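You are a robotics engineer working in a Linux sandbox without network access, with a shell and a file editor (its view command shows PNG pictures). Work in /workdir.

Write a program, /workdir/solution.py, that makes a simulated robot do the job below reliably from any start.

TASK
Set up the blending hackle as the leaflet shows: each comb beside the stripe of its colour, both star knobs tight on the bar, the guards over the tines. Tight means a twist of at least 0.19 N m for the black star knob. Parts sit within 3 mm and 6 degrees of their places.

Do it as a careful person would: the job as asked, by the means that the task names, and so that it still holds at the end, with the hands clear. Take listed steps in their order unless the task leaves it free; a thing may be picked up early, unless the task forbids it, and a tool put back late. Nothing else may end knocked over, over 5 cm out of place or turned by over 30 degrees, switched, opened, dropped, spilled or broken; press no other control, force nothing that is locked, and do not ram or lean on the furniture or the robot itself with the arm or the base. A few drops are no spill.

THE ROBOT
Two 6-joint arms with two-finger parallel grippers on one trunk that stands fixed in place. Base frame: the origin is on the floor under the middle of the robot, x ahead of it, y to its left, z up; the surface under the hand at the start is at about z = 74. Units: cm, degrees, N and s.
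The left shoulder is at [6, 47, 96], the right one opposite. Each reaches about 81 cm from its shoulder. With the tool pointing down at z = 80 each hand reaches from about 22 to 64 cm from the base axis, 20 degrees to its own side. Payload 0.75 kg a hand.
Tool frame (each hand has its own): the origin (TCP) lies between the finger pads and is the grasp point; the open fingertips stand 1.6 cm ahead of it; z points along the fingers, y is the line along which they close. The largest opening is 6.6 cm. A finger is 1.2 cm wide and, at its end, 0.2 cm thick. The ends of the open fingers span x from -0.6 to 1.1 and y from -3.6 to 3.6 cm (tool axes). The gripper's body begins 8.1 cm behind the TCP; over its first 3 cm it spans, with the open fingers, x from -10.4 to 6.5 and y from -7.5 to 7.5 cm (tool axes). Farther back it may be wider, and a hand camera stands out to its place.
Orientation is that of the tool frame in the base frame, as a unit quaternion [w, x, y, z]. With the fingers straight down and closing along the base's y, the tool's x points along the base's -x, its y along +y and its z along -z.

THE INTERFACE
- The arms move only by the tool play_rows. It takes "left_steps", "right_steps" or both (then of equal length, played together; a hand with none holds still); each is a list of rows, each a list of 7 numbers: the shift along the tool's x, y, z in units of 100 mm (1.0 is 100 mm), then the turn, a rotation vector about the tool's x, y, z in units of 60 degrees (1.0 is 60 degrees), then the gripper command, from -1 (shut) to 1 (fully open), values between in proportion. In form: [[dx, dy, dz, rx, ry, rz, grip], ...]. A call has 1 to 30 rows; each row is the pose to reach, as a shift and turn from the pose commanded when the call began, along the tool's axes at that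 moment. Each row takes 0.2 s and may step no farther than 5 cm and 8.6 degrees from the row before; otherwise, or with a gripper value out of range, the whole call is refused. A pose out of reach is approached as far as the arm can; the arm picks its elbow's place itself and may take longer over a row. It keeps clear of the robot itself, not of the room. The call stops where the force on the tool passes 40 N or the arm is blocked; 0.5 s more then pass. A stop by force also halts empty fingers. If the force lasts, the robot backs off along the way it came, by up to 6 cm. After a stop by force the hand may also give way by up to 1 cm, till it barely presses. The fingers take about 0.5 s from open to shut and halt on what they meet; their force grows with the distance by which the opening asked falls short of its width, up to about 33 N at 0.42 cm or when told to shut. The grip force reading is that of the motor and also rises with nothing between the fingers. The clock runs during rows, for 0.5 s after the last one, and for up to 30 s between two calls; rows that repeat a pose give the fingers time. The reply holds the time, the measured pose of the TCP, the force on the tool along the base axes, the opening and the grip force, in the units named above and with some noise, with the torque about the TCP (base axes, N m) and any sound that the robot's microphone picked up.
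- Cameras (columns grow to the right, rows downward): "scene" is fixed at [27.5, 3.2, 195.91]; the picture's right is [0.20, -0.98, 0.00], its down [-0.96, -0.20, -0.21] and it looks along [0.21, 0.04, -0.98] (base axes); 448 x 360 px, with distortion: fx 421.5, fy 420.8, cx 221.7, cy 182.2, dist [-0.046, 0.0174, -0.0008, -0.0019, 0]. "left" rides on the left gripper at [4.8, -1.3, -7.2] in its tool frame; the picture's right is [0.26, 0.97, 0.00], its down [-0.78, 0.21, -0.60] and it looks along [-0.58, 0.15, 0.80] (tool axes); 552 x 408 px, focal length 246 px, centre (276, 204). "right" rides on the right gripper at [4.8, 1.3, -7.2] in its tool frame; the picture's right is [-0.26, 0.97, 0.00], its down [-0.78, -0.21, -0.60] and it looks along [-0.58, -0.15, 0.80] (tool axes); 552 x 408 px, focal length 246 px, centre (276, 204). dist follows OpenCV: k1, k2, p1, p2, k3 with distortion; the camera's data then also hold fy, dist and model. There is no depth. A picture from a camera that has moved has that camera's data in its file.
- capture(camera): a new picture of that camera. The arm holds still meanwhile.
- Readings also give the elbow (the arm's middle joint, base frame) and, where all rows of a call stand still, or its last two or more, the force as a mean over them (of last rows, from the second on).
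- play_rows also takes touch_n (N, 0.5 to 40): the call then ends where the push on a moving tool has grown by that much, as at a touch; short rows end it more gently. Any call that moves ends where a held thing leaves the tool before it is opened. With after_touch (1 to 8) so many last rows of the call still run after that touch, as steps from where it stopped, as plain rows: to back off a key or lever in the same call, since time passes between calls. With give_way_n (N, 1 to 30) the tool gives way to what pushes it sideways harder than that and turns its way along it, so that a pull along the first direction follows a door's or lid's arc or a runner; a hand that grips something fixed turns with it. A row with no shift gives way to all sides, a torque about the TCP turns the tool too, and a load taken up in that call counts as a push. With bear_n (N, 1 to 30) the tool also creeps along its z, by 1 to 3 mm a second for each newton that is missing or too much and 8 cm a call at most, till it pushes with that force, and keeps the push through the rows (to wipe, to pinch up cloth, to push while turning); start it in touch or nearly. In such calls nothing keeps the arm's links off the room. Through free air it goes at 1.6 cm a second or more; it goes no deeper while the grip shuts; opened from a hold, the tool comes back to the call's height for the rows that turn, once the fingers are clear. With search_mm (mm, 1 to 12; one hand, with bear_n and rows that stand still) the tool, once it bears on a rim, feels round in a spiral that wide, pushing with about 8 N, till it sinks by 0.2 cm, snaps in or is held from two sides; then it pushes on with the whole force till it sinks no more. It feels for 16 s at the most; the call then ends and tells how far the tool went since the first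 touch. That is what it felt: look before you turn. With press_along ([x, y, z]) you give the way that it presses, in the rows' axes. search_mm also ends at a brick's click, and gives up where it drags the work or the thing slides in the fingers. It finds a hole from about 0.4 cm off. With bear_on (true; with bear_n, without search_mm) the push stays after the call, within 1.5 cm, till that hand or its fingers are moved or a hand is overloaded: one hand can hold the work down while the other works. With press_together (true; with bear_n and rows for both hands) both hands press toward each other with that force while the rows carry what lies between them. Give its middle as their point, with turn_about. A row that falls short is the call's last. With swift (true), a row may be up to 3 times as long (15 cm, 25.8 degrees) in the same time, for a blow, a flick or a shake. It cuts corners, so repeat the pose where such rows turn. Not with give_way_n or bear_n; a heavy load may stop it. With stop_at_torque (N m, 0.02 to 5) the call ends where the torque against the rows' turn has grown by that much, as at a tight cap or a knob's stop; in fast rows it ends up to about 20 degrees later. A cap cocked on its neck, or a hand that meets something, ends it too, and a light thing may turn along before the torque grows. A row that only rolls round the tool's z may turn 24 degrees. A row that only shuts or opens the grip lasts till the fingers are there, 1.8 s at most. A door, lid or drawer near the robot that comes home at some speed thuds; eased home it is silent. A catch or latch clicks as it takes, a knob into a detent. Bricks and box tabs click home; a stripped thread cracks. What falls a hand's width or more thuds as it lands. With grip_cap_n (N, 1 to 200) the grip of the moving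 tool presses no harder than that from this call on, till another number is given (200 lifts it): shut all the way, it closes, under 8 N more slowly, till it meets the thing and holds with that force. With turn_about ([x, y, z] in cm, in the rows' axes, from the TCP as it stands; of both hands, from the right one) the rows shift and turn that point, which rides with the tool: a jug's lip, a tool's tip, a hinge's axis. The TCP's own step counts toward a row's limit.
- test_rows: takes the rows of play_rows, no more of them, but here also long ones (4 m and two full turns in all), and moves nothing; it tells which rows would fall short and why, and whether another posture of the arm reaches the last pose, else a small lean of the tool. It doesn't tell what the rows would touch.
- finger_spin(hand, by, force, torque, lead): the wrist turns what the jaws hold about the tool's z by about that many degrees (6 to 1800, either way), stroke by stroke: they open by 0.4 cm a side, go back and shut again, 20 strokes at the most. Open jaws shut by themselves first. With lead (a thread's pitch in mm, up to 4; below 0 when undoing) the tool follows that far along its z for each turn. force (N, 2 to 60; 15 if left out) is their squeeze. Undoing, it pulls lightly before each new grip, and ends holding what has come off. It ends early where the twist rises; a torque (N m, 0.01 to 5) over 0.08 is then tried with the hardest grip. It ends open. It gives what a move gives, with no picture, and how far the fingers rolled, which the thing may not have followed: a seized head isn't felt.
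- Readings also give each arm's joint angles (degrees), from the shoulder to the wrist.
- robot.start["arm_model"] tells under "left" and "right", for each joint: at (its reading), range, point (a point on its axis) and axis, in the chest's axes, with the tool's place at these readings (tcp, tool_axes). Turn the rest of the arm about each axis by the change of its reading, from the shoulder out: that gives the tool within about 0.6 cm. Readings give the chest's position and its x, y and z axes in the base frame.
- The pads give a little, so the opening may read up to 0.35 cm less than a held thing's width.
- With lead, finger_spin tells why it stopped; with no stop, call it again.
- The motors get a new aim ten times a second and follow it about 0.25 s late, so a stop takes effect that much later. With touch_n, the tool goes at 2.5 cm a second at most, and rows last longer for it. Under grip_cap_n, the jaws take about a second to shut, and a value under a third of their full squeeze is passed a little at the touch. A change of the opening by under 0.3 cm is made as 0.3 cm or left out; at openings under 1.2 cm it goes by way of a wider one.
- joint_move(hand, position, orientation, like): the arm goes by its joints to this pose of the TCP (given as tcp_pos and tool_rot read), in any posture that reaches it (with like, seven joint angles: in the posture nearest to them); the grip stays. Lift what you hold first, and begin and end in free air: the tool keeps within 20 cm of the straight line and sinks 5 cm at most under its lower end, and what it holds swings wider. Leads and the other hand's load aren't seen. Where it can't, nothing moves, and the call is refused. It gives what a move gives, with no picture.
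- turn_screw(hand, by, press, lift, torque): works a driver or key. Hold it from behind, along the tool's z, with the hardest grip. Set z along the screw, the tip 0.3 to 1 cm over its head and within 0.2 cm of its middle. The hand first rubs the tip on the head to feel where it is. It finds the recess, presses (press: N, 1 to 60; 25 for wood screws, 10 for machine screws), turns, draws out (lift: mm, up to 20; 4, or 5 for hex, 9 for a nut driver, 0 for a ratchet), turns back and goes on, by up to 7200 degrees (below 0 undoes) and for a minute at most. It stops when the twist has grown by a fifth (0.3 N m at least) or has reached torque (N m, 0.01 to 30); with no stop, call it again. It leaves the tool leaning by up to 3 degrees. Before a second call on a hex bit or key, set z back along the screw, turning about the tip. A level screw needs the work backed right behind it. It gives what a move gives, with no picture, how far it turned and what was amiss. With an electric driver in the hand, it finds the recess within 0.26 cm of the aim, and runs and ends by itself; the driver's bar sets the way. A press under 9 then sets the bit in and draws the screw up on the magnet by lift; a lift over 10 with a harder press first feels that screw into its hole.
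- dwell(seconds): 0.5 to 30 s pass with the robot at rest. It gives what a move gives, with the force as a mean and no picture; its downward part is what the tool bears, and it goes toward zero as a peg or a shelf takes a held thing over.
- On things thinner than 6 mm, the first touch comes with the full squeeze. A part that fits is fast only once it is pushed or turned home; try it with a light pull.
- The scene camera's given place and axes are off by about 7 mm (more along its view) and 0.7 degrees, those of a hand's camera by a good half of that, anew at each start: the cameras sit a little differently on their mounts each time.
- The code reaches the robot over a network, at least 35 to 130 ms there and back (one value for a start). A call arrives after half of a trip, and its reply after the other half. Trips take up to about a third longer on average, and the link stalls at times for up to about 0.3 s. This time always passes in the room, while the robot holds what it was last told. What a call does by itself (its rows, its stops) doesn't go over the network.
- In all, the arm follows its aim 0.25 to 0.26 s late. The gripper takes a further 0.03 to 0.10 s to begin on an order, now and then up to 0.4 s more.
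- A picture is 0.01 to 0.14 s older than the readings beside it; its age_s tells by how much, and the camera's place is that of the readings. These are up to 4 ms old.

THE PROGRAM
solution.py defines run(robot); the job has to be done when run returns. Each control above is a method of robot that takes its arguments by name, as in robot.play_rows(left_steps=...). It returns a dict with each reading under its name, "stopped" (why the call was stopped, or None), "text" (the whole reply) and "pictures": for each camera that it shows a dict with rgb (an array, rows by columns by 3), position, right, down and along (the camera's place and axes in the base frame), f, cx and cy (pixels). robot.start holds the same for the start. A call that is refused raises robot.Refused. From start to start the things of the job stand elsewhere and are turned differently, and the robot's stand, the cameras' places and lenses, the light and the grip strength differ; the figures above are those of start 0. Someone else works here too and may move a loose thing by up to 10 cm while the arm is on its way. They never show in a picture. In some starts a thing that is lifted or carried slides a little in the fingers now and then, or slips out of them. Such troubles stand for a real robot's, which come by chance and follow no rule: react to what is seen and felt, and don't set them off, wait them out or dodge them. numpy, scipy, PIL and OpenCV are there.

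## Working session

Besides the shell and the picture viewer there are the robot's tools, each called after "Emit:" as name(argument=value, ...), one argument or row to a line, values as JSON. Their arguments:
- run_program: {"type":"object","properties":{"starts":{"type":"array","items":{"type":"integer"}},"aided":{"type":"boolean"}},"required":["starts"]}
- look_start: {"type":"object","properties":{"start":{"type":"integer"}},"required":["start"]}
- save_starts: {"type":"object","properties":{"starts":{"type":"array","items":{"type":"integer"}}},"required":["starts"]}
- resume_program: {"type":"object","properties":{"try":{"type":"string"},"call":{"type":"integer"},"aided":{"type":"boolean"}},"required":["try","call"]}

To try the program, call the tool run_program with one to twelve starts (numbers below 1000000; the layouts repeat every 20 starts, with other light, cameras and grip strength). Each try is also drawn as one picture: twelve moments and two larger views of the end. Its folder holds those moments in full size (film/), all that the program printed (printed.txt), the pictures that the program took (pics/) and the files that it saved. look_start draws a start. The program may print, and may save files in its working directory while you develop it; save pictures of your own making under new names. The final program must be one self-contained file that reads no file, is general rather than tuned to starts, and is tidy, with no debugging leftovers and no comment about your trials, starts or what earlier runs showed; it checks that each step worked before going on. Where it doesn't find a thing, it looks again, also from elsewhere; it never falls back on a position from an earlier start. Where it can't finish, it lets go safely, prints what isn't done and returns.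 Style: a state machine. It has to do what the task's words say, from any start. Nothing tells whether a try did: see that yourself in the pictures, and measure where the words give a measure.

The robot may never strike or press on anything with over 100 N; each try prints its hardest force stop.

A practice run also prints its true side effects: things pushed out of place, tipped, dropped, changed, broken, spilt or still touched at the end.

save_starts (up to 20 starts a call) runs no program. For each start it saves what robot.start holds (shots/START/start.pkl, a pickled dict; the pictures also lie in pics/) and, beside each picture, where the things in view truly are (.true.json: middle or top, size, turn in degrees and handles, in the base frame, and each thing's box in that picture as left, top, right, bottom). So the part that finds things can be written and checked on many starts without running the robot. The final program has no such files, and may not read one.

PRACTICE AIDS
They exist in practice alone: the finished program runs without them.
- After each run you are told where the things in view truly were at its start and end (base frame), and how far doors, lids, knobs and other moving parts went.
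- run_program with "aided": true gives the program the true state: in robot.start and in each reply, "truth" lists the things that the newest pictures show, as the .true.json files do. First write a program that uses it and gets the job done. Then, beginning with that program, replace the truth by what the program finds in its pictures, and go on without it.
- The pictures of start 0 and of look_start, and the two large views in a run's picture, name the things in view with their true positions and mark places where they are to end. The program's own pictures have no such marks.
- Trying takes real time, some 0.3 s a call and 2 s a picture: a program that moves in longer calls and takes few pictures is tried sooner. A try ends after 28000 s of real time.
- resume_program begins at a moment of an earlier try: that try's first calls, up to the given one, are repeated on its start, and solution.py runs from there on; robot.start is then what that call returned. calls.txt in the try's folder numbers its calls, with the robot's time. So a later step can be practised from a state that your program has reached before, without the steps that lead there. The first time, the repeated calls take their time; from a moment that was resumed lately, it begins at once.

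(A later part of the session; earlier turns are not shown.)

```bash
cd /workdir && cat src/50_room.py; grep -n "def job_at" -A32 dev/*.py | cut -c1-200 | head -70; grep -n "def states" -A12 dev/*.py | cut -c1-200 | head -20; cat dev/res.py
```

```text
# ------------------------------------------------------------------ what is where

WORK_DEPTH = 35.0  # things are put no farther than this behind the table's edge
STAND = np.linspace((20, -70, 83.5), (20, 70, 83.5), 141)  # the front edge of the robot's own stand, with a margin
GROUND = Plan((10, -80), (90, 70), 0.25)
LOOKOUTS = [((29, 35, 106), 0, 10), ((42, 52, 104), -90, 0), ((42, 35, 104), -90, 0), ((38, 17, 104), -90, 5)]


def lookout(arm, number, survey=0):
    """Where a hand looks from; each further survey does so from somewhere else."""
    point, heading, lean = LOOKOUTS[number]
    swing = np.sin(2.0 * survey)
    point = np.add(point, [4 * swing, 3 * np.sin(3.7 * survey), -3 * abs(swing)])
    return hand_pose(point * [1, arm.side, 1], (heading + 12 * swing) * arm.side, lean)


class Room:
    """The table and the things on it, as the hand cameras have shown them."""

    def __init__(self, robot):
        self.arms = self.left, self.right = Arm(robot, "left"), Arm(robot, "right")
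        self.calibration = Calibration(self.arms)
        self.edge = self.wall = None  # the table's front edge, and its right end
        self.block = self.bare = None
        self.surveys = 0
        self.trays, self.loose, self.fitted = {}, [], []

    @property
    def front(self):
        """Where the table begins to be of use: at its edge, or clear of the robot's stand."""
        return max(self.edge, STAND[0, 0] + 3.5)

    def things(self, but=()):
        """Pose and kind of all that rests on the table, leaving out the given parts and kinds."""
        found = [(pose, TRAY, None) for pose in self.trays.values()] + [(p.pose, p.kind, p) for p in self.loose]
        if self.block is not None:
            found += [(self.block, BLOCK, None)] + [(self.block @ p.pose, p.kind, p) for p in self.fitted]
        return [(pose, kind) for pose, kind, part in found if kind not in but and (part is None or part not in but)]

    def screens(self, but=()):
        held = [(arm.pose @ arm.hold, arm.part.kind) for arm in self.arms if arm.part and arm.part not in but]
        return [(pose, kind.bodies) for pose, kind in self.things([TRAY, *but]) + held]

    def obstacles(self, but=()):
        return np.vstack([STAND, *(apply(pose, kind.skin) for pose, kind in self.things(but))])

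    def in_tray(self, pose):
        offsets = [apply(inverse(tray), pose[:3, 3])[:2] for tray in self.trays.values()]
        return any((np.abs(offset) < TRAY_SIZE / 2).all() for offset in offsets)

    def open_ground(self, but=(), bare=False):
        """A function that tells how far level points, given as complex numbers, lie from the things.

        With bare, all that was not seen to be the table's bare top counts as a thing too."""
        free = self.bare.copy() if bare else np.ones_like(self.bare)
        for pose, kind in self.things(but):
            GROUND.paint(free, apply(pose, kind.skin), 0)
        gaps = GROUND.cell * np.subtract(*(cv2.distanceTransform(mask, cv2.DIST_L2, 5) for mask in (free, 1 - free)))
        return lambda points: gaps[GROUND.cells(points.real, points.imag)]

    def free_spots(self, kind, wish):
        """Costs and poses in which a part can stand free on the table; the roomiest and nearest to the wish first."""
        steps, half = np.arange(-30.0, 31.0), (kind.size[0] - kind.size[1]) / 2
        offsets, gap, spots = np.add.outer(steps, 1j * steps).ravel(), self.open_ground(bare=True), {}
        centres = complex(*wish[:2, 3]) + offsets
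        for yaw in yaw_of(wish) + np.array([0, 8, -8, 16, -16]):
            spine = np.linspace(-half, half, 2 + int(2 * half)) * np.exp(1j * np.radians(yaw))
            room = gap(centres[:, None] + spine).min(1) - kind.size[1] / 2
            beyond = np.maximum(centres.real + spine.real.max() - self.front - WORK_DEPTH, 0)
            costs = np.abs(offsets) + 0.15 * abs(yaw - yaw_of(wish)) + 6 * np.maximum(2.0 - room, 0) + 10 * beyond
            for k in np.flatnonzero((room >= 0.4) & (centres.real > STAND[0, 0] + 8)):
                cell = np.round(offsets[k] / 2.5)
                spots[cell] = min(spots.get(cell, (np.inf,)), (costs[k], centres[k].real, centres[k].imag, yaw))
        return [(cost, flat(x, y, TABLE + kind.height, yaw)) for cost, x, y, yaw in sorted(spots.values())]

    def see_block(self, view):
        """Finds the block in the view. Gives its pose as this view has it, or None."""
        screens, fit, sigma = self.screens([BLOCK]), None, [1, 1, 0.5, 2, 2, 3]
        if self.block is not None:
            fit = fit_pose([view], block_model, self.block, sigma, NEAR, screens)
            if fit.share < 0.75:
                fit = fit_pose([view], block_model, self.block, [2, 2, 1, 3, 3, 5], (16, *WIDE), screens)
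        searched = fit is None or fit.share < 0.7
        if searched:
            fit = best_fit([view], block_model, search_block([view]), [3, 3, 1.5, 4, 4, 8], WIDE)
            fit = fit_pose([view], block_model, with_blue_left(view, fit.pose), [1, 1, 1, 3, 3, 3], NEAR, screens)
        if 0.6 < fit.share < 0.9 and fit.count > 40:  # its long edges fit anywhere along it
            guesses = [fit.pose @ shift(x) for x in (1.5, -1.5, 3, -3, 4.5, -4.5)]
            along = best_fit([view], block_model, guesses, sigma, NEAR, screens, 0.97)
            fit = along if along.worth() > 1.25 * fit.worth() else fit
        if fit.share < 0.7 or fit.count < (40 if searched else 12):
            return None
        if "block" not in self.calibration.marks:
            self.calibration.add("block", flat(*fit.pose[:2, 3], BLOCK_TOP, yaw_of(fit.pose)))
        self.calibration.loosen("block", 0.03, 0.07)
        seen = self.calibration.update("block", view, fit)
        self.block = self.calibration.place("block")
        return fit_pose([view], block_model, seen, [0.5, 0.5, 0.2, 0.2, 0.2, 1], (2, 1.5),
                        self.screens([BLOCK]), self.block).pose

    def see_tray(self, view, side):
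        name, sigma, fit = f"tray {side}", [3, 3, 1.5, 3, 3, 5], None
        if side in self.trays:
            fit = fit_pose([view], tray_model, self.trays[side], sigma, WIDE)
        if fit is None or fit.share < 0.6:
            fit = fit_pose([view], tray_model, search_tray([view], side)[1], sigma, WIDE)
        if fit.share > 0.6 and fit.count > 40:
            if side not in self.trays:
                self.calibration.add(name, flat(*fit.pose[:2, 3], TRAY_TOP, yaw_of(fit.pose)))
            self.calibration.update(name, view, fit)
            self.trays[side] = self.calibration.place(name)

    def look_round(self):
        """Looks over the whole table from both sides, finds the block and the trays anew and gives the views."""
        views = []
        for number in range(len(LOOKOUTS)):
            last = number == len(LOOKOUTS) - 1
            for arms in ([[arm] for arm in self.arms] if last else [self.arms]):
                drive({arm: arm.route([lookout(arm, number, self.surveys)], straight=False) for arm in arms})
                for arm in arms:
                    views.append(arm.view())
                    if number == 0 and self.edge is None:
                        arm.balance(views[-1])
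                    if not last:
                        self.see_tray(views[-1], arm.side)
                    if number > 0:
                        self.see_block(views[-1])
                    if last:
                        arm.go(lookout(arm, number - 1), straight=False)
        self.surveys += 1
        if self.block is None:
            raise Trouble("the block is not to be seen")
        self.trays = {side: self.calibration.place(f"tray {side}") for side in self.trays}
        for view in views:
            view.move_to(view.arm.pose_at(view.angles) @ view.arm.mount)
        self.edge = self.edge or search_border(views, (12, -45), (48, 45), 0)
        self.wall = self.wall or search_border(views, (self.edge + 2, -82), (self.edge + 36, -54), 1)
        return views

    def take_stock(self, views):
        """Finds the bare ground and the loose parts in the views."""
        known, self.loose = self.loose, []
        for view in views:
            view.hide(self.screens())
        self.bare = (GROUND.layer(views, "table", TABLE, unseen=-1) > -0.3).astype(np.uint8)
        for kind in (BLUE_COMB, RED_COMB, BAR, GUARD, KNOB):
            hints = [part.pose for part in known if part.kind in kind.forms]
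            for spot in [self.spot, self.spot_fallen] if kind is GUARD else [self.spot]:
                wanted = len(self.empty_seats(kind)) - len(self.parts(kind))
                if wanted > 0:
                    guesses = [*hints, *kind.search(views, (self.edge + 0.5, -66), (self.edge + 46, 58))]
                    parts = spot(kind, views, guesses)[:wanted]
                    self.loose += parts
                    for view in views:
                        view.hide([(part.pose, part.kind.bodies) for part in parts])
        for pose, kind in self.things([TRAY, *self.fitted]):  # the ground is bare once these have been moved
            GROUND.paint(self.bare, apply(level(pose), box(*kind.size[:2] + 4, 0, 1).corners), 1)
        self.bare = cv2.morphologyEx(self.bare, cv2.MORPH_CLOSE, disc(1 / GROUND.cell))
        self.bare[GROUND.grid[..., 0] < self.edge + 0.5] = 0

    @staticmethod
    def best_views(kind, views, pose):
        points = apply(pose, kind.model(np.array([0.0, 10.0, 30.0]))[:, :3])
        return sorted(views, key=lambda view: -view.shows(points).mean() / np.linalg.norm(view.eye - pose[:3, 3]))[:3]

    def spot(self, kind, views, guesses):
        """The loose parts of a kind that these views show near the guesses, the surest first."""
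        fits = [max((kind.fit(view, guess, NEAR) for view in self.best_views(kind, views, guess)), key=Fit.worth)
                for guess in guesses]
        parts = []
        for fit in sorted(fits, key=Fit.worth, reverse=True):
            part = Part(kind, fit.pose if kind.falls and toppled(fit.pose) else level(fit.pose))
            if fit.share > kind.sure_far and fit.count > 12 and not any(part.overlaps(other) for other in parts):
                parts.append(part)
        return parts

    def spot_fallen(self, kind, views, guesses):
        """At most one guard that may lie any way. Much fits in one view, so the other views have to bear it out."""
        scores = []
        for guess in guesses:
            for fit in (kind.fit_fallen(view, guess) for view in self.best_views(kind, views, guess)):
                if fit.share > 0.7 and fit.count > 40:
                    witnesses, model = self.best_views(fit.kind, views, fit.pose), fit.kind.model
                    part = Part(fit.kind, fit_pose(witnesses, model, fit.pose, [2, 2, 2, 6, 8, 6], WIDE).pose)
                    shares = [fit_pose([view], model, part.pose, [0.2] * 3 + [1] * 3).share for view in witnesses]
                    scores += [(np.mean(shares), part)] * (not any(part.overlaps(other) for other in self.parts(kind)))
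        score, part = max(scores, key=lambda score: score[0], default=(0, None))
        return [part] * int(score > 0.74)

    def parts(self, kind):
        return [part for part in self.loose if part.kind in kind.forms]

    def sitter(self, kind, seat):
        return next((part for part in self.fitted if part.kind is kind and apart(seat, part.pose) < 1), None)

    def empty_seats(self, kind):
        return [seat for seat in SEATS[kind] if not self.sitter(kind, seat)]
dev/play.py:52:def job_at(g,run,n):
dev/play.py-53-    """the job as it stood when the state at call n began"""
dev/play.py-54-    R=tools.replies(run)[:1] if False else None
dev/play.py-55-    f=open(f'/workdir/runs/{run}/replies.pkl','rb'); st=pickle.load(f)[2]
dev/play.py-56-    class Rb: start=st; Refused=Exception
dev/play.py-57-    j=g['Job'](Rb); f=open(f'/workdir/runs/{run}/states.pkl','rb')
dev/play.py-58-    while True:
dev/play.py-59-        s=pickle.load(f)
dev/play.py-60-        if s[0]>=n: break
dev/play.py-61-    g['_restore'](j,s[2]); return j
dev/play.py:13:def states(run):
dev/play.py-14-    f=open(f'/workdir/runs/{run}/states.pkl','rb'); out=[]
dev/play.py-15-    while True:
dev/play.py-16-        try: out.append(pickle.load(f))
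dev/play.py-17-        except EOFError: return out
dev/play.py-18-def survey_views(g,run,k=0):
dev/play.py-19-    """a job after the k-th survey of a run, and that survey's views (screens not yet added)"""
dev/play.py-20-    S=states(run); i=[n for n,s in enumerate(S) if s[1]=='SURVEY'][k]; R=tools.replies(run)
dev/play.py-21-    class Rb: start=R[0][2]; Refused=Exception
dev/play.py-22-    j=g['Job'](Rb); after=S[i+1] if i+1<len(S) else None
dev/play.py-23-    g['_restore'](j,after[2]); V=[]; n=0
dev/play.py-24-    for name,kw,rep in R[1:]:
dev/play.py-25-        if isinstance(rep,str): continue
"""res.py RUN CALL : prints a RESUME line for the state that began at this call"""
import sys,pickle,base64
f=open(f'/workdir/runs/{sys.argv[1]}/states.pkl','rb')
while True:
    s=pickle.load(f)
    if s[0]==int(sys.argv[2]): break
s=(s[0],'CHOOSE',s[2]) if len(sys.argv)>3 or s[1] in('BAR','GUARD') else s
print('RESUME = %r'%base64.b64encode(pickle.dumps(s)).decode())
```

```bash
cd /workdir && grep -n "^===\|^!!!" runs/045_start713/log.txt | sed -n 1,200p | awk '{printf "%s | ", $0} END {print ""}' | cut -c1-3500; grep -n "=== BAR" runs/045_start713/log.txt | head -3
```

```text
1:=== CALIBRATE #0 t0 real 0 | 2:=== SURVEY #0 t0 real 0 | 62:=== CHOOSE #16 t24 real 76 | 64:=== STAGE #16 t24 real 76 | 78:=== CHOOSE #30 t72 real 165 | 80:=== STAGE #30 t72 real 165 | 94:=== CHOOSE #44 t103 real 199 | 96:=== TOW #44 t103 real 199 | 116:=== TOW #60 t130 real 227 | 140:=== TOW #79 t165 real 259 | 160:=== TOW #95 t191 real 285 | 183:=== TOW #113 t224 real 313 | 202:=== TOW #128 t247 real 337 | 205:=== CHOOSE #128 t247 real 337 | 207:=== COMB #128 t247 real 337 | 235:=== CHOOSE #147 t281 real 371 | 237:=== COMB #147 t281 real 372 | 268:=== CHOOSE #167 t309 real 403 | 270:=== COMB #167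 t309 real 404 | 314:=== CHOOSE #194 t347 real 445 | 316:=== COMB #194 t347 real 445 | 343:=== CHOOSE #212 t374 real 473 | 345:=== COMB #212 t374 real 473 | 372:=== CHOOSE #230 t404 real 503 | 374:=== COMB #230 t404 real 503 | 401:=== CHOOSE #248 t432 real 527 | 403:=== COMB #248 t432 real 527 | 443:=== CHOOSE #273 t463 real 557 | 445:=== COMB #273 t463 real 557 | 472:=== CHOOSE #291 t488 real 581 | 474:=== BAR #291 t488 real 582 | 488:=== CHOOSE #305 t516 real 605 | 490:=== BAR #305 t516 real 605 | 495:!!! bar: the fingers can't get at the bar | 496:=== CHOOSE #308 t520 real 613 | 498:=== BAR #308 t520 real 613 | 499:!!! bar: the fingers can't get at the bar | 500:=== RECOVER #308 t520 real 613 | 501:=== SURVEY #308 t520 real 613 | 569:=== CHOOSE #334 t566 real 653 | 571:=== BAR #334 t566 real 654 | 572:!!! bar: the fingers can't get at the bar | 573:=== RECOVER #334 t566 real 654 | 574:=== SURVEY #334 t566 real 654 | 643:=== CHOOSE #362 t618 real 697 | 645:=== BAR #362 t618 real 697 | 646:!!! bar: the fingers can't get at the bar | 647:=== RECOVER #362 t618 real 697 | 648:=== SURVEY #362 t618 real 697 | 715:=== CHOOSE #388 t666 real 737 | 717:=== BAR #388 t666 real 737 | 718:!!! bar: the fingers can't get at the bar | 719:=== RECOVER #388 t666 real 737 | 720:=== SURVEY #388 t666 real 737 | 787:=== CHOOSE #414 t714 real 774 | 789:=== BAR #414 t714 real 774 | 790:!!! bar: the fingers can't get at the bar | 791:=== RECOVER #414 t714 real 774 | 792:=== SURVEY #414 t714 real 774 | 861:=== CHOOSE #442 t765 real 813 | 863:=== BAR #442 t765 real 813 | 864:!!! bar: the fingers can't get at the bar | 865:=== RECOVER #442 t765 real 814 | 866:=== SURVEY #442 t765 real 814 | 933:=== CHOOSE #468 t814 real 851 | 935:=== BAR #468 t814 real 851 | 936:!!! bar: the fingers can't get at the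 bar | 937:=== RECOVER #468 t814 real 851 | 938:=== SURVEY #468 t814 real 851 | 1007:=== CHOOSE #496 t863 real 890 | 1009:=== BAR #496 t863 real 890 | 1010:!!! bar: the fingers can't get at the bar | 1011:=== RECOVER #496 t863 real 890 | 1012:=== SURVEY #496 t863 real 890 | 1079:=== CHOOSE #522 t912 real 930 | 1081:=== BAR #522 t912 real 930 | 1082:!!! bar: the fingers can't get at the bar | 1083:=== RECOVER #522 t912 real 930 | 
474:=== BAR #291 t488 real 582
490:=== BAR #305 t516 real 605
498:=== BAR #308 t520 real 613
```

```bash
cd /workdir && sed -n 472,500p runs/045_start713/log.txt | cut -c1-200; ls shots | head -30 | tr '\n' ' '; cat src/30_arm.py
```

```text
=== CHOOSE #291 t488 real 581
  askew   
=== BAR #291 t488 real 582
    #292 t492 l rows 14 tip [ 28.94  34.96 106.01] miss [-0.06 -0.04  0.01] lean 10 w 6.58 F [6.0, -3.8, 3.4] 
    #293 t495 r rows 14 tip [ 42.12 -23.82  79.57] miss [-0.12  0.26  0.27] lean 36 w 4.03 F [0.6, 1.5, 2.6] 
  sight #294r share 0.96 n 77 bar [ 45.69 -23.67  76.32] yaw 2 tilt 1 off [ 0.82  0.3  -0.28 -0.55 -0.96  0.12]
    #295 grip r 3.7 -> 3.65 0.0
    #296 t499 r rows 8 tip [ 45.67 -23.99  75.16] miss [-0.05 -0.31 -0.23] lean 36 w 3.65 F [-5.1, -4.1, 4.5] 
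    #297 grip r 0.0 -> 2.26 21.9
    #298 t502 r rows 5 tip [ 45.83 -23.55  77.86] miss [ 0.13  0.08 -0.29] lean 37 w 2.26 F [8.2, 4.7, -8.7] 
  see_held #299r share 0.82 n 41 bar moved [ 0.03  0.01  0.13 -0.01  0.52 -0.26]
    #301 t511 r rows 34 tip [50.82 -5.63 74.91] miss [-0.13 -0.36 -0.48] lean 36 w 2.26 F [-13.3, -9.4, 2.5] 
  see_held #302r share 0.87 n 55 bar moved [0. 0. 0. 0. 0. 0.]
    #303 t513 r rows 4 tip [51.34 -5.2  74.29] miss [0.35 0.03 0.59] lean 37 w 2.26 F [4.3, 0.2, 5.5] push [ 5.75  6.21 -9.43] twist 0.11
    #304 grip r 3.7 -> 3.65 0.1
    #305 t516 r rows 5 tip [51.65 -4.74 78.46] miss [-0.06  0.42  0.61] lean 38 w 3.65 F [16.3, 10.9, -5.8] 
=== CHOOSE #305 t516 real 605
  askew   
=== BAR #305 t516 real 605
    #306 t520 r rows 13 tip [ 54.62 -17.29  78.47] miss [-0.04 -0.23 -0.19] lean 22 w 3.97 F [-6.2, -2.4, 2.0] 
    #306 t520 l rows 18 tip [47.72  6.48 78.9 ] miss [-0.23 -0.09  0.02] lean 21 w 3.97 F [2.6, -2.3, 3.8] 
  sight #307r share 0.60 n 133 bar [56.63 -7.52 75.99] yaw 105 tilt 5 off [-3.67 -4.52  0.41  3.97 -0.97 -0.52]
  sight #308l share 0.72 n 100 bar [56.89 -7.23 75.46] yaw 104 tilt 1 off [-3.47 -4.85 -0.12  0.2   1.05 -2.2 ]
!!! bar: the fingers can't get at the bar
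=== CHOOSE #308 t520 real 613
  askew   
=== BAR #308 t520 real 613
!!! bar: the fingers can't get at the bar
=== RECOVER #308 t520 real 613
0 1 10 11 12 13 14 15 16 17 18 19 2 3 4 5 6 7 724 8 9 

# ------------------------------------------------------------------ the arms

SHOULDER = np.array([6.0, 47.0, 96.0])
UPPER_ARM, ELBOW_SET, FOREARM, HAND = 30.0, 5.955, 30.0, 19.97
JOINT_LOW = np.array([-170, -45, 33, -115, 14, -168])
JOINT_HIGH = np.array([170, 66, 150, 115, 122, 168])
STIFFNESS = np.array([1.2, 4.0, 5.0, 0.8, 2.5, 0.15])  # N m a degree
OPEN = 6.6
LEANS = (-38.0, 50.0)  # within these the hand keeps off the table; above zero the camera is on the low side
TABLE = 74.0
DOWN = np.diag([-1.0, 1.0, -1.0, 1.0])
TIPS = shift(0.47, 0.0, 1.6)
CAMERAS = {
    "left": frame([[0.2563, -0.7758, -0.5765], [0.9666, 0.2055, 0.1531], [0, -0.5965, 0.8026]], [4.858, -1.2, -7.138]),
    "right": frame([[-0.2562, -0.7756, -0.5769], [0.9666, -0.2054, -0.1531], [0, -0.5969, 0.8024]],
                   [4.865, 1.263, -7.223]),
}
# How far the terms of an arm's error model may stray: base, flange, joint zeros, waves of the big joints, links.
ERROR_SIGMA = np.r_[[0.3] * 6, [0.15] * 3, [0.3] * 3, 1, 1, 1, 2.5, 1.5, 2.5, [0.45] * 6, 0.3, 0.3]


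def hand_pose(point, heading, lean=0.0, towards=None):
    """The tool with its fingertips at the point, its camera facing the heading and its fingers leaning.

    They point away from the wrist towards the heading, unless another bearing is given."""
    towards = heading if towards is None else towards
    return shift(*point) @ turn(z=towards) @ turn(y=-lean) @ turn(z=heading - towards) @ DOWN @ inverse(TIPS)


def forward(shoulder, angles, stretch=(0.0, 0.0)):
    waist, lift, elbow, roll, pitch, spin = angles
    return (shift(*shoulder) @ turn(z=waist) @ turn(y=lift) @ shift(ELBOW_SET, 0, UPPER_ARM + stretch[0])
            @ turn(y=elbow) @ shift(z=FOREARM + stretch[1]) @ turn(z=roll) @ turn(y=pitch) @ turn(z=spin)
            @ shift(z=HAND))


def backward(shoulder, pose):
    """The joint angles for a tool pose; for one out of reach, those of the straight arm."""
    wrist = pose[:3, 3] - HAND * pose[:3, 2] - shoulder
    upper, span = np.hypot(UPPER_ARM, ELBOW_SET), np.linalg.norm(wrist)
    bend = np.arctan2(ELBOW_SET, UPPER_ARM)
    cosines = (upper ** 2 + span ** 2 - FOREARM ** 2) / (2 * upper * span), \
        (span ** 2 - upper ** 2 - FOREARM ** 2) / (2 * upper * FOREARM)
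    inner, outer = np.arccos(np.clip(cosines, -1, 1))
    waist, lift, elbow = np.degrees([np.arctan2(wrist[1], wrist[0]),
                                     np.arctan2(np.hypot(*wrist[:2]), wrist[2]) - inner - bend, outer + bend])
    rest = (turn(z=waist) @ turn(y=lift + elbow))[:3, :3].T @ pose[:3, :3]
    roll, spin = np.arctan2(rest[1, 2], rest[0, 2]), np.arctan2(rest[2, 1], -rest[2, 0])
    return np.r_[waist, lift, elbow, np.degrees([roll, np.arccos(np.clip(rest[2, 2], -1, 1)), spin])]


def in_range(angles, spare=0.0):
    return bool(((angles > JOINT_LOW - spare) & (angles < JOINT_HIGH + spare)).all())


def finger_rows(width):
    """Samples along the dark outline of the two open fingertips."""
    rows = []
    for side in (1, -1):
        front = np.array([0.964, side * (width / 2 + 0.031), 1.672])
        rear = np.array([-0.016, side * (width / 2 - 0.019), 1.555])
        for a, b, outward in ((front, front + [0.609, side * 1.275, -3], [1, 0, 0.6]), (front, rear, [0, -side, 0.5]),
                              (rear, rear + [-1.053, side * 0.285, -3], [-0.3, -side, 0])):
            rows.append(edge_rows(a, b, outward, -GREY, CAMERAS["left"][:3, 3], spacing=0.01))
    return np.vstack(rows)


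def finger_body(side, levels):
    return Convex([[x, side * y, z] for z, xs, ys in levels for x in xs for y in ys])


FINGERS = {side: [finger_body(side, [(1.72, (-0.08, 1.02), (-0.05, 0.1)), (-4.2, (-2.15, 2.25), (0.45, 2.6))]),
                  finger_body(side, [(-4.05, (-2.1, 2.35), (0.4, 2.5)), (-4.7, (-2.3, 3.0), (0.4, 2.65)),
                                     (-6.2, (-2.8, 2.95), (0.4, 2.75))])] for side in (1, -1)}
PALM, WRIST = box(16.9, 15, -18, -8.1, x=-1.95), prism(5.5, -24, -18, 8)


def finger_screens(pose, width):
    return [(pose @ shift(y=side * width / 2), bodies) for side, bodies in FINGERS.items()]


class Trouble(Exception):
    """A step did not work."""


class Rethink(Trouble):
    """A part was seen to lie otherwise than the step had reckoned with."""


class Arm:
    """One arm. Its poses are those of the real fingers: the motor readings corrected by an error model."""

    def __init__(self, robot, name):
        self.robot, self.name = robot, name
        self.side = 1 if name == "left" else -1
        self.shoulder = SHOULDER * [1, self.side, 1]
        self.errors = np.zeros(len(ERROR_SIGMA))
        self.mount = CAMERAS[name]
        self.gains = np.ones(3)
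        self.opening = OPEN
        self.part = self.hold = self.taken = None  # what it holds; how that lies in it now, and did at first
        self.read(robot.start)
        self.resume()

    def read(self, reply):
        w, x, y, z = reply[self.name + "_tool_rot"]
        joints = np.delete(reply[self.name + "_joint angles"], 2) * [-self.side, 1, 1, -self.side, 1, -self.side]
        axes = Rotation.from_quat([x, y, z, w]).as_matrix() + forward(self.shoulder, joints)[:3, :3]
        self.angles = backward(self.shoulder, frame(axes, reply[self.name + "_tcp_pos"]))
        self.width = reply[self.name + "_grip_width"]
        self.reply = reply

    def pose_at(self, angles, errors=None):
        errors = self.errors if errors is None else errors
        wave = np.radians(2 * (angles[:3] - [-35 * self.side, 35, 70]))
        swing = errors[18:21] * np.sin(wave) + errors[21:24] * (np.cos(wave) - 1)
        angles = angles + errors[12:18] + np.r_[swing, 0, 0, 0]
        base = moved(shift(*self.shoulder), errors[:6])
        return moved(base @ forward(np.zeros(3), angles, errors[24:26]), errors[6:12])

    @property
    def pose(self):
        return self.pose_at(self.angles)

    @property
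    def tips(self):
        return (self.pose @ TIPS)[:3, 3]

    @property
    def foot(self):
        """The fingertips or, if they hold a part, the point of its underside under them; in the tool's frame."""
        if not self.part:
            return TIPS[:3, 3]
        return apply(self.hold, [*apply(inverse(self.hold), TIPS[:3, 3])[:2], -self.part.kind.height])

    def solve(self, pose):
        """The joint angles that put the real fingers at this pose."""
        ideal = angles = backward(self.shoulder, pose)
        aim = pose
        for _ in range(3):
            aim = pose @ inverse(self.pose_at(angles)) @ forward(self.shoulder, angles)
            angles = backward(self.shoulder, aim)
        angles[5] = ideal[5] + wrap(angles[5] - ideal[5])
        return angles

    def reaches(self, pose):
        return in_range(self.solve(pose))

    def nearest(self, pose):
        """The pose, tipped about the foot towards the shoulder as far as the arm's length needs."""
        foot = apply(pose, self.foot)
        radial = flat(*foot, self.bearing(foot))
        for lean in range(40):
            tipped = radial @ turn(y=-lean) @ inverse(radial) @ pose
            if self.solve(tipped)[2] > JOINT_LOW[2] + 1:
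                break
        return tipped

    def swung(self, offset):
        """The pose, turned about the wrist so that the foot shifts by a small offset."""
        wrist = apply(self.pose, [0, 0, -HAND])
        lever = apply(self.pose, self.foot) - wrist
        return shift(*wrist) @ turn(*np.degrees(np.cross(lever, offset) / (lever @ lever))) @ shift(*-wrist) @ self.pose

    def bearing(self, point):
        return np.degrees(np.arctan2(point[1] - self.shoulder[1], point[0] - self.shoulder[0]))

    def distance(self, point):
        return np.linalg.norm(point[:2] - self.shoulder[:2])

    def slack(self, angles):
        """How far each joint sags under its order, and how far friction lets it trail."""
        lift, fore = np.radians([angles[1], angles[1] + angles[2]])
        load = 5.4 * np.sin(lift + 0.17) + 2.9 * np.sin(fore)
        return (np.array([0, 0.2 + 0.14 * load, 0.35, 0, 0, 0]),
                np.array([0.06, 0.16 + 0.095 * abs(load), 0.2, 0.06, 0.06, 0.06]))

    def levers(self, angles):
        """For each joint, its torque for a unit force on the fingertips along each of the base axes."""
        steps = np.r_[np.zeros((1, 6)), 1e-3 * np.eye(6)]
        tips = [(forward(self.shoulder, angles + step) @ TIPS)[:3, 3] for step in steps]
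        return np.degrees(np.array(tips[1:]) - tips[0]) * 10

    def order_for(self, angles, way, push=None):
        sag, trail = self.slack(angles)
        strain = 0 if push is None else self.levers(angles) @ push / STIFFNESS
        return forward(self.shoulder, angles - sag + way * trail + strain)

    def push(self):
        """The force of the fingertips, told by how far the joints stay from their orders."""
        sag, trail = self.slack(self.angles)
        strain = backward(self.shoulder, self.aim) + sag - self.way * trail - self.angles
        weight = 1 / (0.15 + 0.3 * trail[:5]) / STIFFNESS[:5]
        return np.linalg.lstsq(self.levers(self.angles)[:5] * weight[:, None],
                               (strain * STIFFNESS)[:5] * weight, rcond=None)[0]

    def twist(self):
        """The torque about the fingers' direction, in N m."""
        return abs(self.pose[:3, 2] @ self.reply[self.name + "_torque"])

    def resume(self):
        """Takes up from the readings after the robot has moved or stopped by itself."""
        self.way, self.drawn = np.zeros(6), False
        self.aim = self.order_for(self.angles, self.way)

    def orders(self, path, push):
        """The orders that lead the joints along a path, each joint with the lead that its friction needs."""
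        orders, before, turned = [], self.angles, self.angles[1]
        for angles in path:
            moving = np.abs(angles - before) > 0.04
            if moving[1] and (angles[1] - before[1]) * self.way[1] <= 0:
                turned = before[1]
            self.way = np.where(moving, np.sign(angles - before), self.way)
            before = np.where(moving, angles, before)
            orders.append(self.order_for(angles, self.way, push))
        self.drawn = abs(before[1] - turned) >= min(2.5, np.ptp(np.r_[self.angles[1], path[:, 1]]) / 2)
        return orders

    def settle(self):
        """Reckons from the readings after a free move where the motors' aim really is. Tells whether it arrived.

        A shoulder that turned back at the very end may have stuck anywhere within its friction."""
        ways = [self.way] if self.drawn else [np.r_[self.way[0], way, self.way[2:]] for way in np.linspace(-1, 1, 9)]
        drifts = np.array([difference(self.aim, self.order_for(self.angles, way)) for way in ways])
        sizes = np.linalg.norm(drifts[:, :3], axis=1)
        if sizes.min() > 1.6:
            return False
        self.way = ways[sizes.argmin()]
        self.aim = moved(self.aim, drifts[sizes.argmin()] * (1.0 if sizes.min() > 0.5 else 0.6))
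        return True

    def route(self, stations, speed=3.5, straight=True):
        """Joint angles for rows through the stations, at a speed in cm a row, slowing down at the end."""
        dense, last = [self.angles], self.pose
        for station in stations:
            step = difference(last, station)
            count = int(max(np.linalg.norm(step[:3]) / 2, np.linalg.norm(step[3:]) / 6)) + 1
            if straight:
                dense += [self.solve(moved(last, step * k / count)) for k in range(1, count + 1)]
            else:
                dense += list(np.linspace(dense[-1], self.solve(station), count + 1)[1:])
            last = station
        dense = np.array(dense)
        if not in_range(dense[-1], 3.5):
            raise Trouble(f"the {self.name} hand can't reach there")
        poses = [forward(self.shoulder, angles) for angles in dense]
        steps = np.array([difference(a, b) for a, b in zip(poses, poses[1:])])
        lengths = np.maximum(np.linalg.norm(steps[:, :3], axis=1), np.linalg.norm(steps[:, 3:], axis=1) / 2.2)
        marks = np.r_[0, np.cumsum(np.maximum(lengths, 0.25 * np.abs(np.diff(dense, axis=0)).max(1)) + 1e-6)]
        stops, pace = [marks[-1]], min(speed, 0.12)
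        while stops[-1] - pace > 0:
            stops.append(stops[-1] - pace)
            pace = min(speed, 2.5 * pace)
        return np.array([[np.interp(stop, marks, joint) for joint in dense.T] for stop in stops[::-1]])

    def go(self, *stations, speed=3.5, straight=True, **options):
        return drive({self: self.route(stations, speed, straight)}, **options)

    def feel(self):
        """Lets the robot feel round with the held part, pressing down, till that sinks.

        A search that runs out leaves the motors' aim unknown, so it is ended with a stop by touch."""
        down = -self.pose[2, :3]
        unknown = play([{self: self.aim}] * 2, True, bear_n=8, search_mm=4, press_along=down.tolist())
        self.resume()
        if unknown and self.go(shift(z=-2.5) @ self.pose, speed=0.2, free=False, may_stop=True, touch_n=1):
            raise Trouble(f"the {self.name} hand feels nothing under it")

    def picture(self):
        return self.robot.capture(camera=self.name)["pictures"][self.name]

    def view(self, picture=None):
        view = View(picture or self.picture(), self.pose @ self.mount, self.gains)
        view.arm, view.angles = self, self.angles
        view.screens = finger_screens(self.pose, self.width)
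        return view

    def outlook(self, pose):
        """What the camera would have in sight with the open hand at this pose."""
        view = View(self.robot.start["pictures"][self.name], pose @ self.mount)
        view.screens = finger_screens(pose, OPEN)
        return view

    def balance(self, view):
        """Sets the camera's gains so that the table has its usual colour."""
        pixels = view.project(np.dstack([Plan((33, -45), (62, 45), 0.5).grid, np.full((58, 180), TABLE)]))
        colours = view.sample(cv2.blur(view.rgb, (5, 5)), pixels)[view.inside(pixels)] + 1
        logs = np.log(colours)
        warm, green = logs[:, 0] - logs[:, 2], logs[:, 1] - (logs[:, 0] + logs[:, 2]) / 2
        table = (np.abs(warm - 0.08) < 0.2) & (green > 0.06) & (colours[:, 1] > 60)
        if table.sum() > 200:
            change = np.array([132, 142, 127]) / np.median(colours[table], 0)
            self.gains = self.gains * change
            view.rgb, view.shades = np.minimum(view.rgb * change, 255 * self.gains.min()).astype(np.float32), {}

    def find_fingers(self, picture=None):
        """Measures the camera's place on the gripper from the open fingers in its picture. Tells whether both show."""
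        view, rows = View(picture or self.picture(), CAMERAS[self.name]), finger_rows(self.width)
        guesses = [shift(*view.pose[:3, :3] @ offset)
                   for offset in itertools.product((0, 0.6, -0.6), (0, 0.6, -0.6), (0, 1.2, -1.2))]
        fit = max((fit_pose([view], lambda eye: rows, guess, [0.35] * 3 + [0.25] * 3, (16, 16, 10, 6, 4, 3, 2),
                            prior=np.eye(4)) for guess in guesses), key=Fit.worth)
        self.mount = inverse(fit.pose) @ CAMERAS[self.name]
        return fit.share > 0.8


def drive(paths, free=True, push=None, may_stop=False, **options):
    """Leads arms along paths of joint angles, all at once. Tells whether they got through.

    A free move is to touch nothing, and backs off if it does; push is the force that the fingertips are to exert."""
    count = max(len(path) for path in paths.values())
    orders = {}
    for arm, path in paths.items():
        marks = np.linspace(len(path), 1, count)[::-1] - 1
        orders[arm] = [arm.aim] + arm.orders(np.transpose([np.interp(marks, range(len(path)), joint)
                                                           for joint in np.transpose(path)]), push)
    rows = []
    for index in range(count):
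        steps = {arm: difference(*poses[index:index + 2]) for arm, poses in orders.items()}
        parts = 1 + int(max(max(np.linalg.norm(step[:3]) / 4.7, np.linalg.norm(step[3:]) / 8.4)
                            for step in steps.values()))
        rows += [{arm: moved(orders[arm][index], step * k / parts) for arm, step in steps.items()}
                 for k in range(1, parts + 1)]
    done = all(play(rows[first:first + 30], may_stop, **options) for first in range(0, len(rows), 30))
    hindered = [arm.name for arm in paths if done and free and not arm.settle()]
    if hindered:
        play(rows[:-8:-1], may_stop=True)
        for arm in paths:
            arm.resume()
        raise Trouble(f"something is in the {hindered[0]} hand's way")
    return done


def grip(arms, opening):
    for arm in arms:
        arm.opening = opening
    if not play([{arm: arm.aim for arm in arms}] * 2, may_stop=True):  # a stop by force halts the fingers too
        play([{arm: arm.aim for arm in arms}] * 2)


def play(rows, may_stop=False, **options):
    """Sends rows, each an order for the same arms, to the motors."""
    for arm in rows[0]:
        jaws = float(np.clip(2 * arm.opening / OPEN - 1, -1, 1))
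        options[arm.name + "_steps"] = [(difference(arm.aim, row[arm]) / [10, 10, 10, 60, 60, 60]).tolist() + [jaws]
                                        for row in rows]
    reply = arm.robot.play_rows(**options)
    for arm, order in rows[-1].items():
        arm.read(reply)
        arm.aim = order
        if reply["stopped"]:
            arm.resume()
    if reply["stopped"] and not may_stop:
        raise Trouble(f"the {arm.name} arm was stopped: {reply['stopped']}")
    return not reply["stopped"]


class Calibration:
    """A Kalman filter over both arms' error models and the places of the things that lie flat on the table."""

    def __init__(self, arms):
        self.arms = arms
        self.values = np.zeros(2 * len(ERROR_SIGMA))
        self.covariance = np.diag(np.tile(ERROR_SIGMA, 2) ** 2)
        self.marks = {}

    def add(self, name, pose):
        """Starts a landmark anew near this pose."""
        if name not in self.marks:
            self.marks[name] = len(self.values), pose[2, 3]
            self.values, self.covariance = np.pad(self.values, (0, 3)), np.pad(self.covariance, (0, 3))
        own = slice(self.marks[name][0], self.marks[name][0] + 3)
        self.values[own] = pose[0, 3], pose[1, 3], yaw_of(pose)
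        self.covariance[own], self.covariance[:, own] = 0, 0
        self.covariance[own, own] = np.diag([10.0, 10.0, 20.0]) ** 2

    def loosen(self, name, cm, degrees):
        """Allows for a landmark having crept."""
        own = self.marks[name][0] + np.arange(3)
        self.covariance[own, own] += np.square([cm, cm, degrees])

    def place(self, name, values=None):
        first, height = self.marks[name]
        x, y, yaw = (self.values if values is None else values)[first:first + 3]
        return flat(x, y, height, yaw)

    def update(self, name, view, fit):
        """Takes in a sighting of a landmark, and puts the view's camera where the new model has it."""
        arm, size = view.arm, len(ERROR_SIGMA)
        seen = inverse(view.pose) @ fit.pose
        own = size * self.arms.index(arm) + np.arange(size)
        used = np.r_[own, self.marks[name][0] + np.arange(3)]
        noise = 4 * fit.covariance + np.diag([0.1, 0.1, 0.15, 0.8, 0.8, 0.3]) ** 2

        def misfit(values):
            return difference(self.place(name, values), arm.pose_at(view.angles, values[own]) @ arm.mount @ seen)

        for fresh in (False, True):
            values = self.values
            for _ in range(2):
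                slopes, now = np.zeros((6, len(values))), misfit(values)
                slopes[:, used] = np.array([misfit(values + 1e-3 * step) - now
                                            for step in np.eye(len(values))[used]]).T * 1e3
                surprise = now + slopes @ (self.values - values)
                weight = np.linalg.inv(slopes @ self.covariance @ slopes.T + noise)
                gain = self.covariance @ slopes.T @ weight
                values = self.values - gain @ surprise
            if surprise @ weight @ surprise < 30:
                self.values, self.covariance = values, self.covariance - gain @ slopes @ self.covariance
                break
            if not fresh:  # either the landmark was moved, or the arm's model is wrong
                self.add(name, flat(*fit.pose[:2, 3], self.marks[name][1], yaw_of(fit.pose)))
                self.covariance[own, own] += (0.3 * ERROR_SIGMA) ** 2
        for number, each in enumerate(self.arms):
            each.errors = self.values[size * number:size * (number + 1)].copy()
        view.move_to(arm.pose_at(view.angles) @ arm.mount)
        return view.pose @ seen
```

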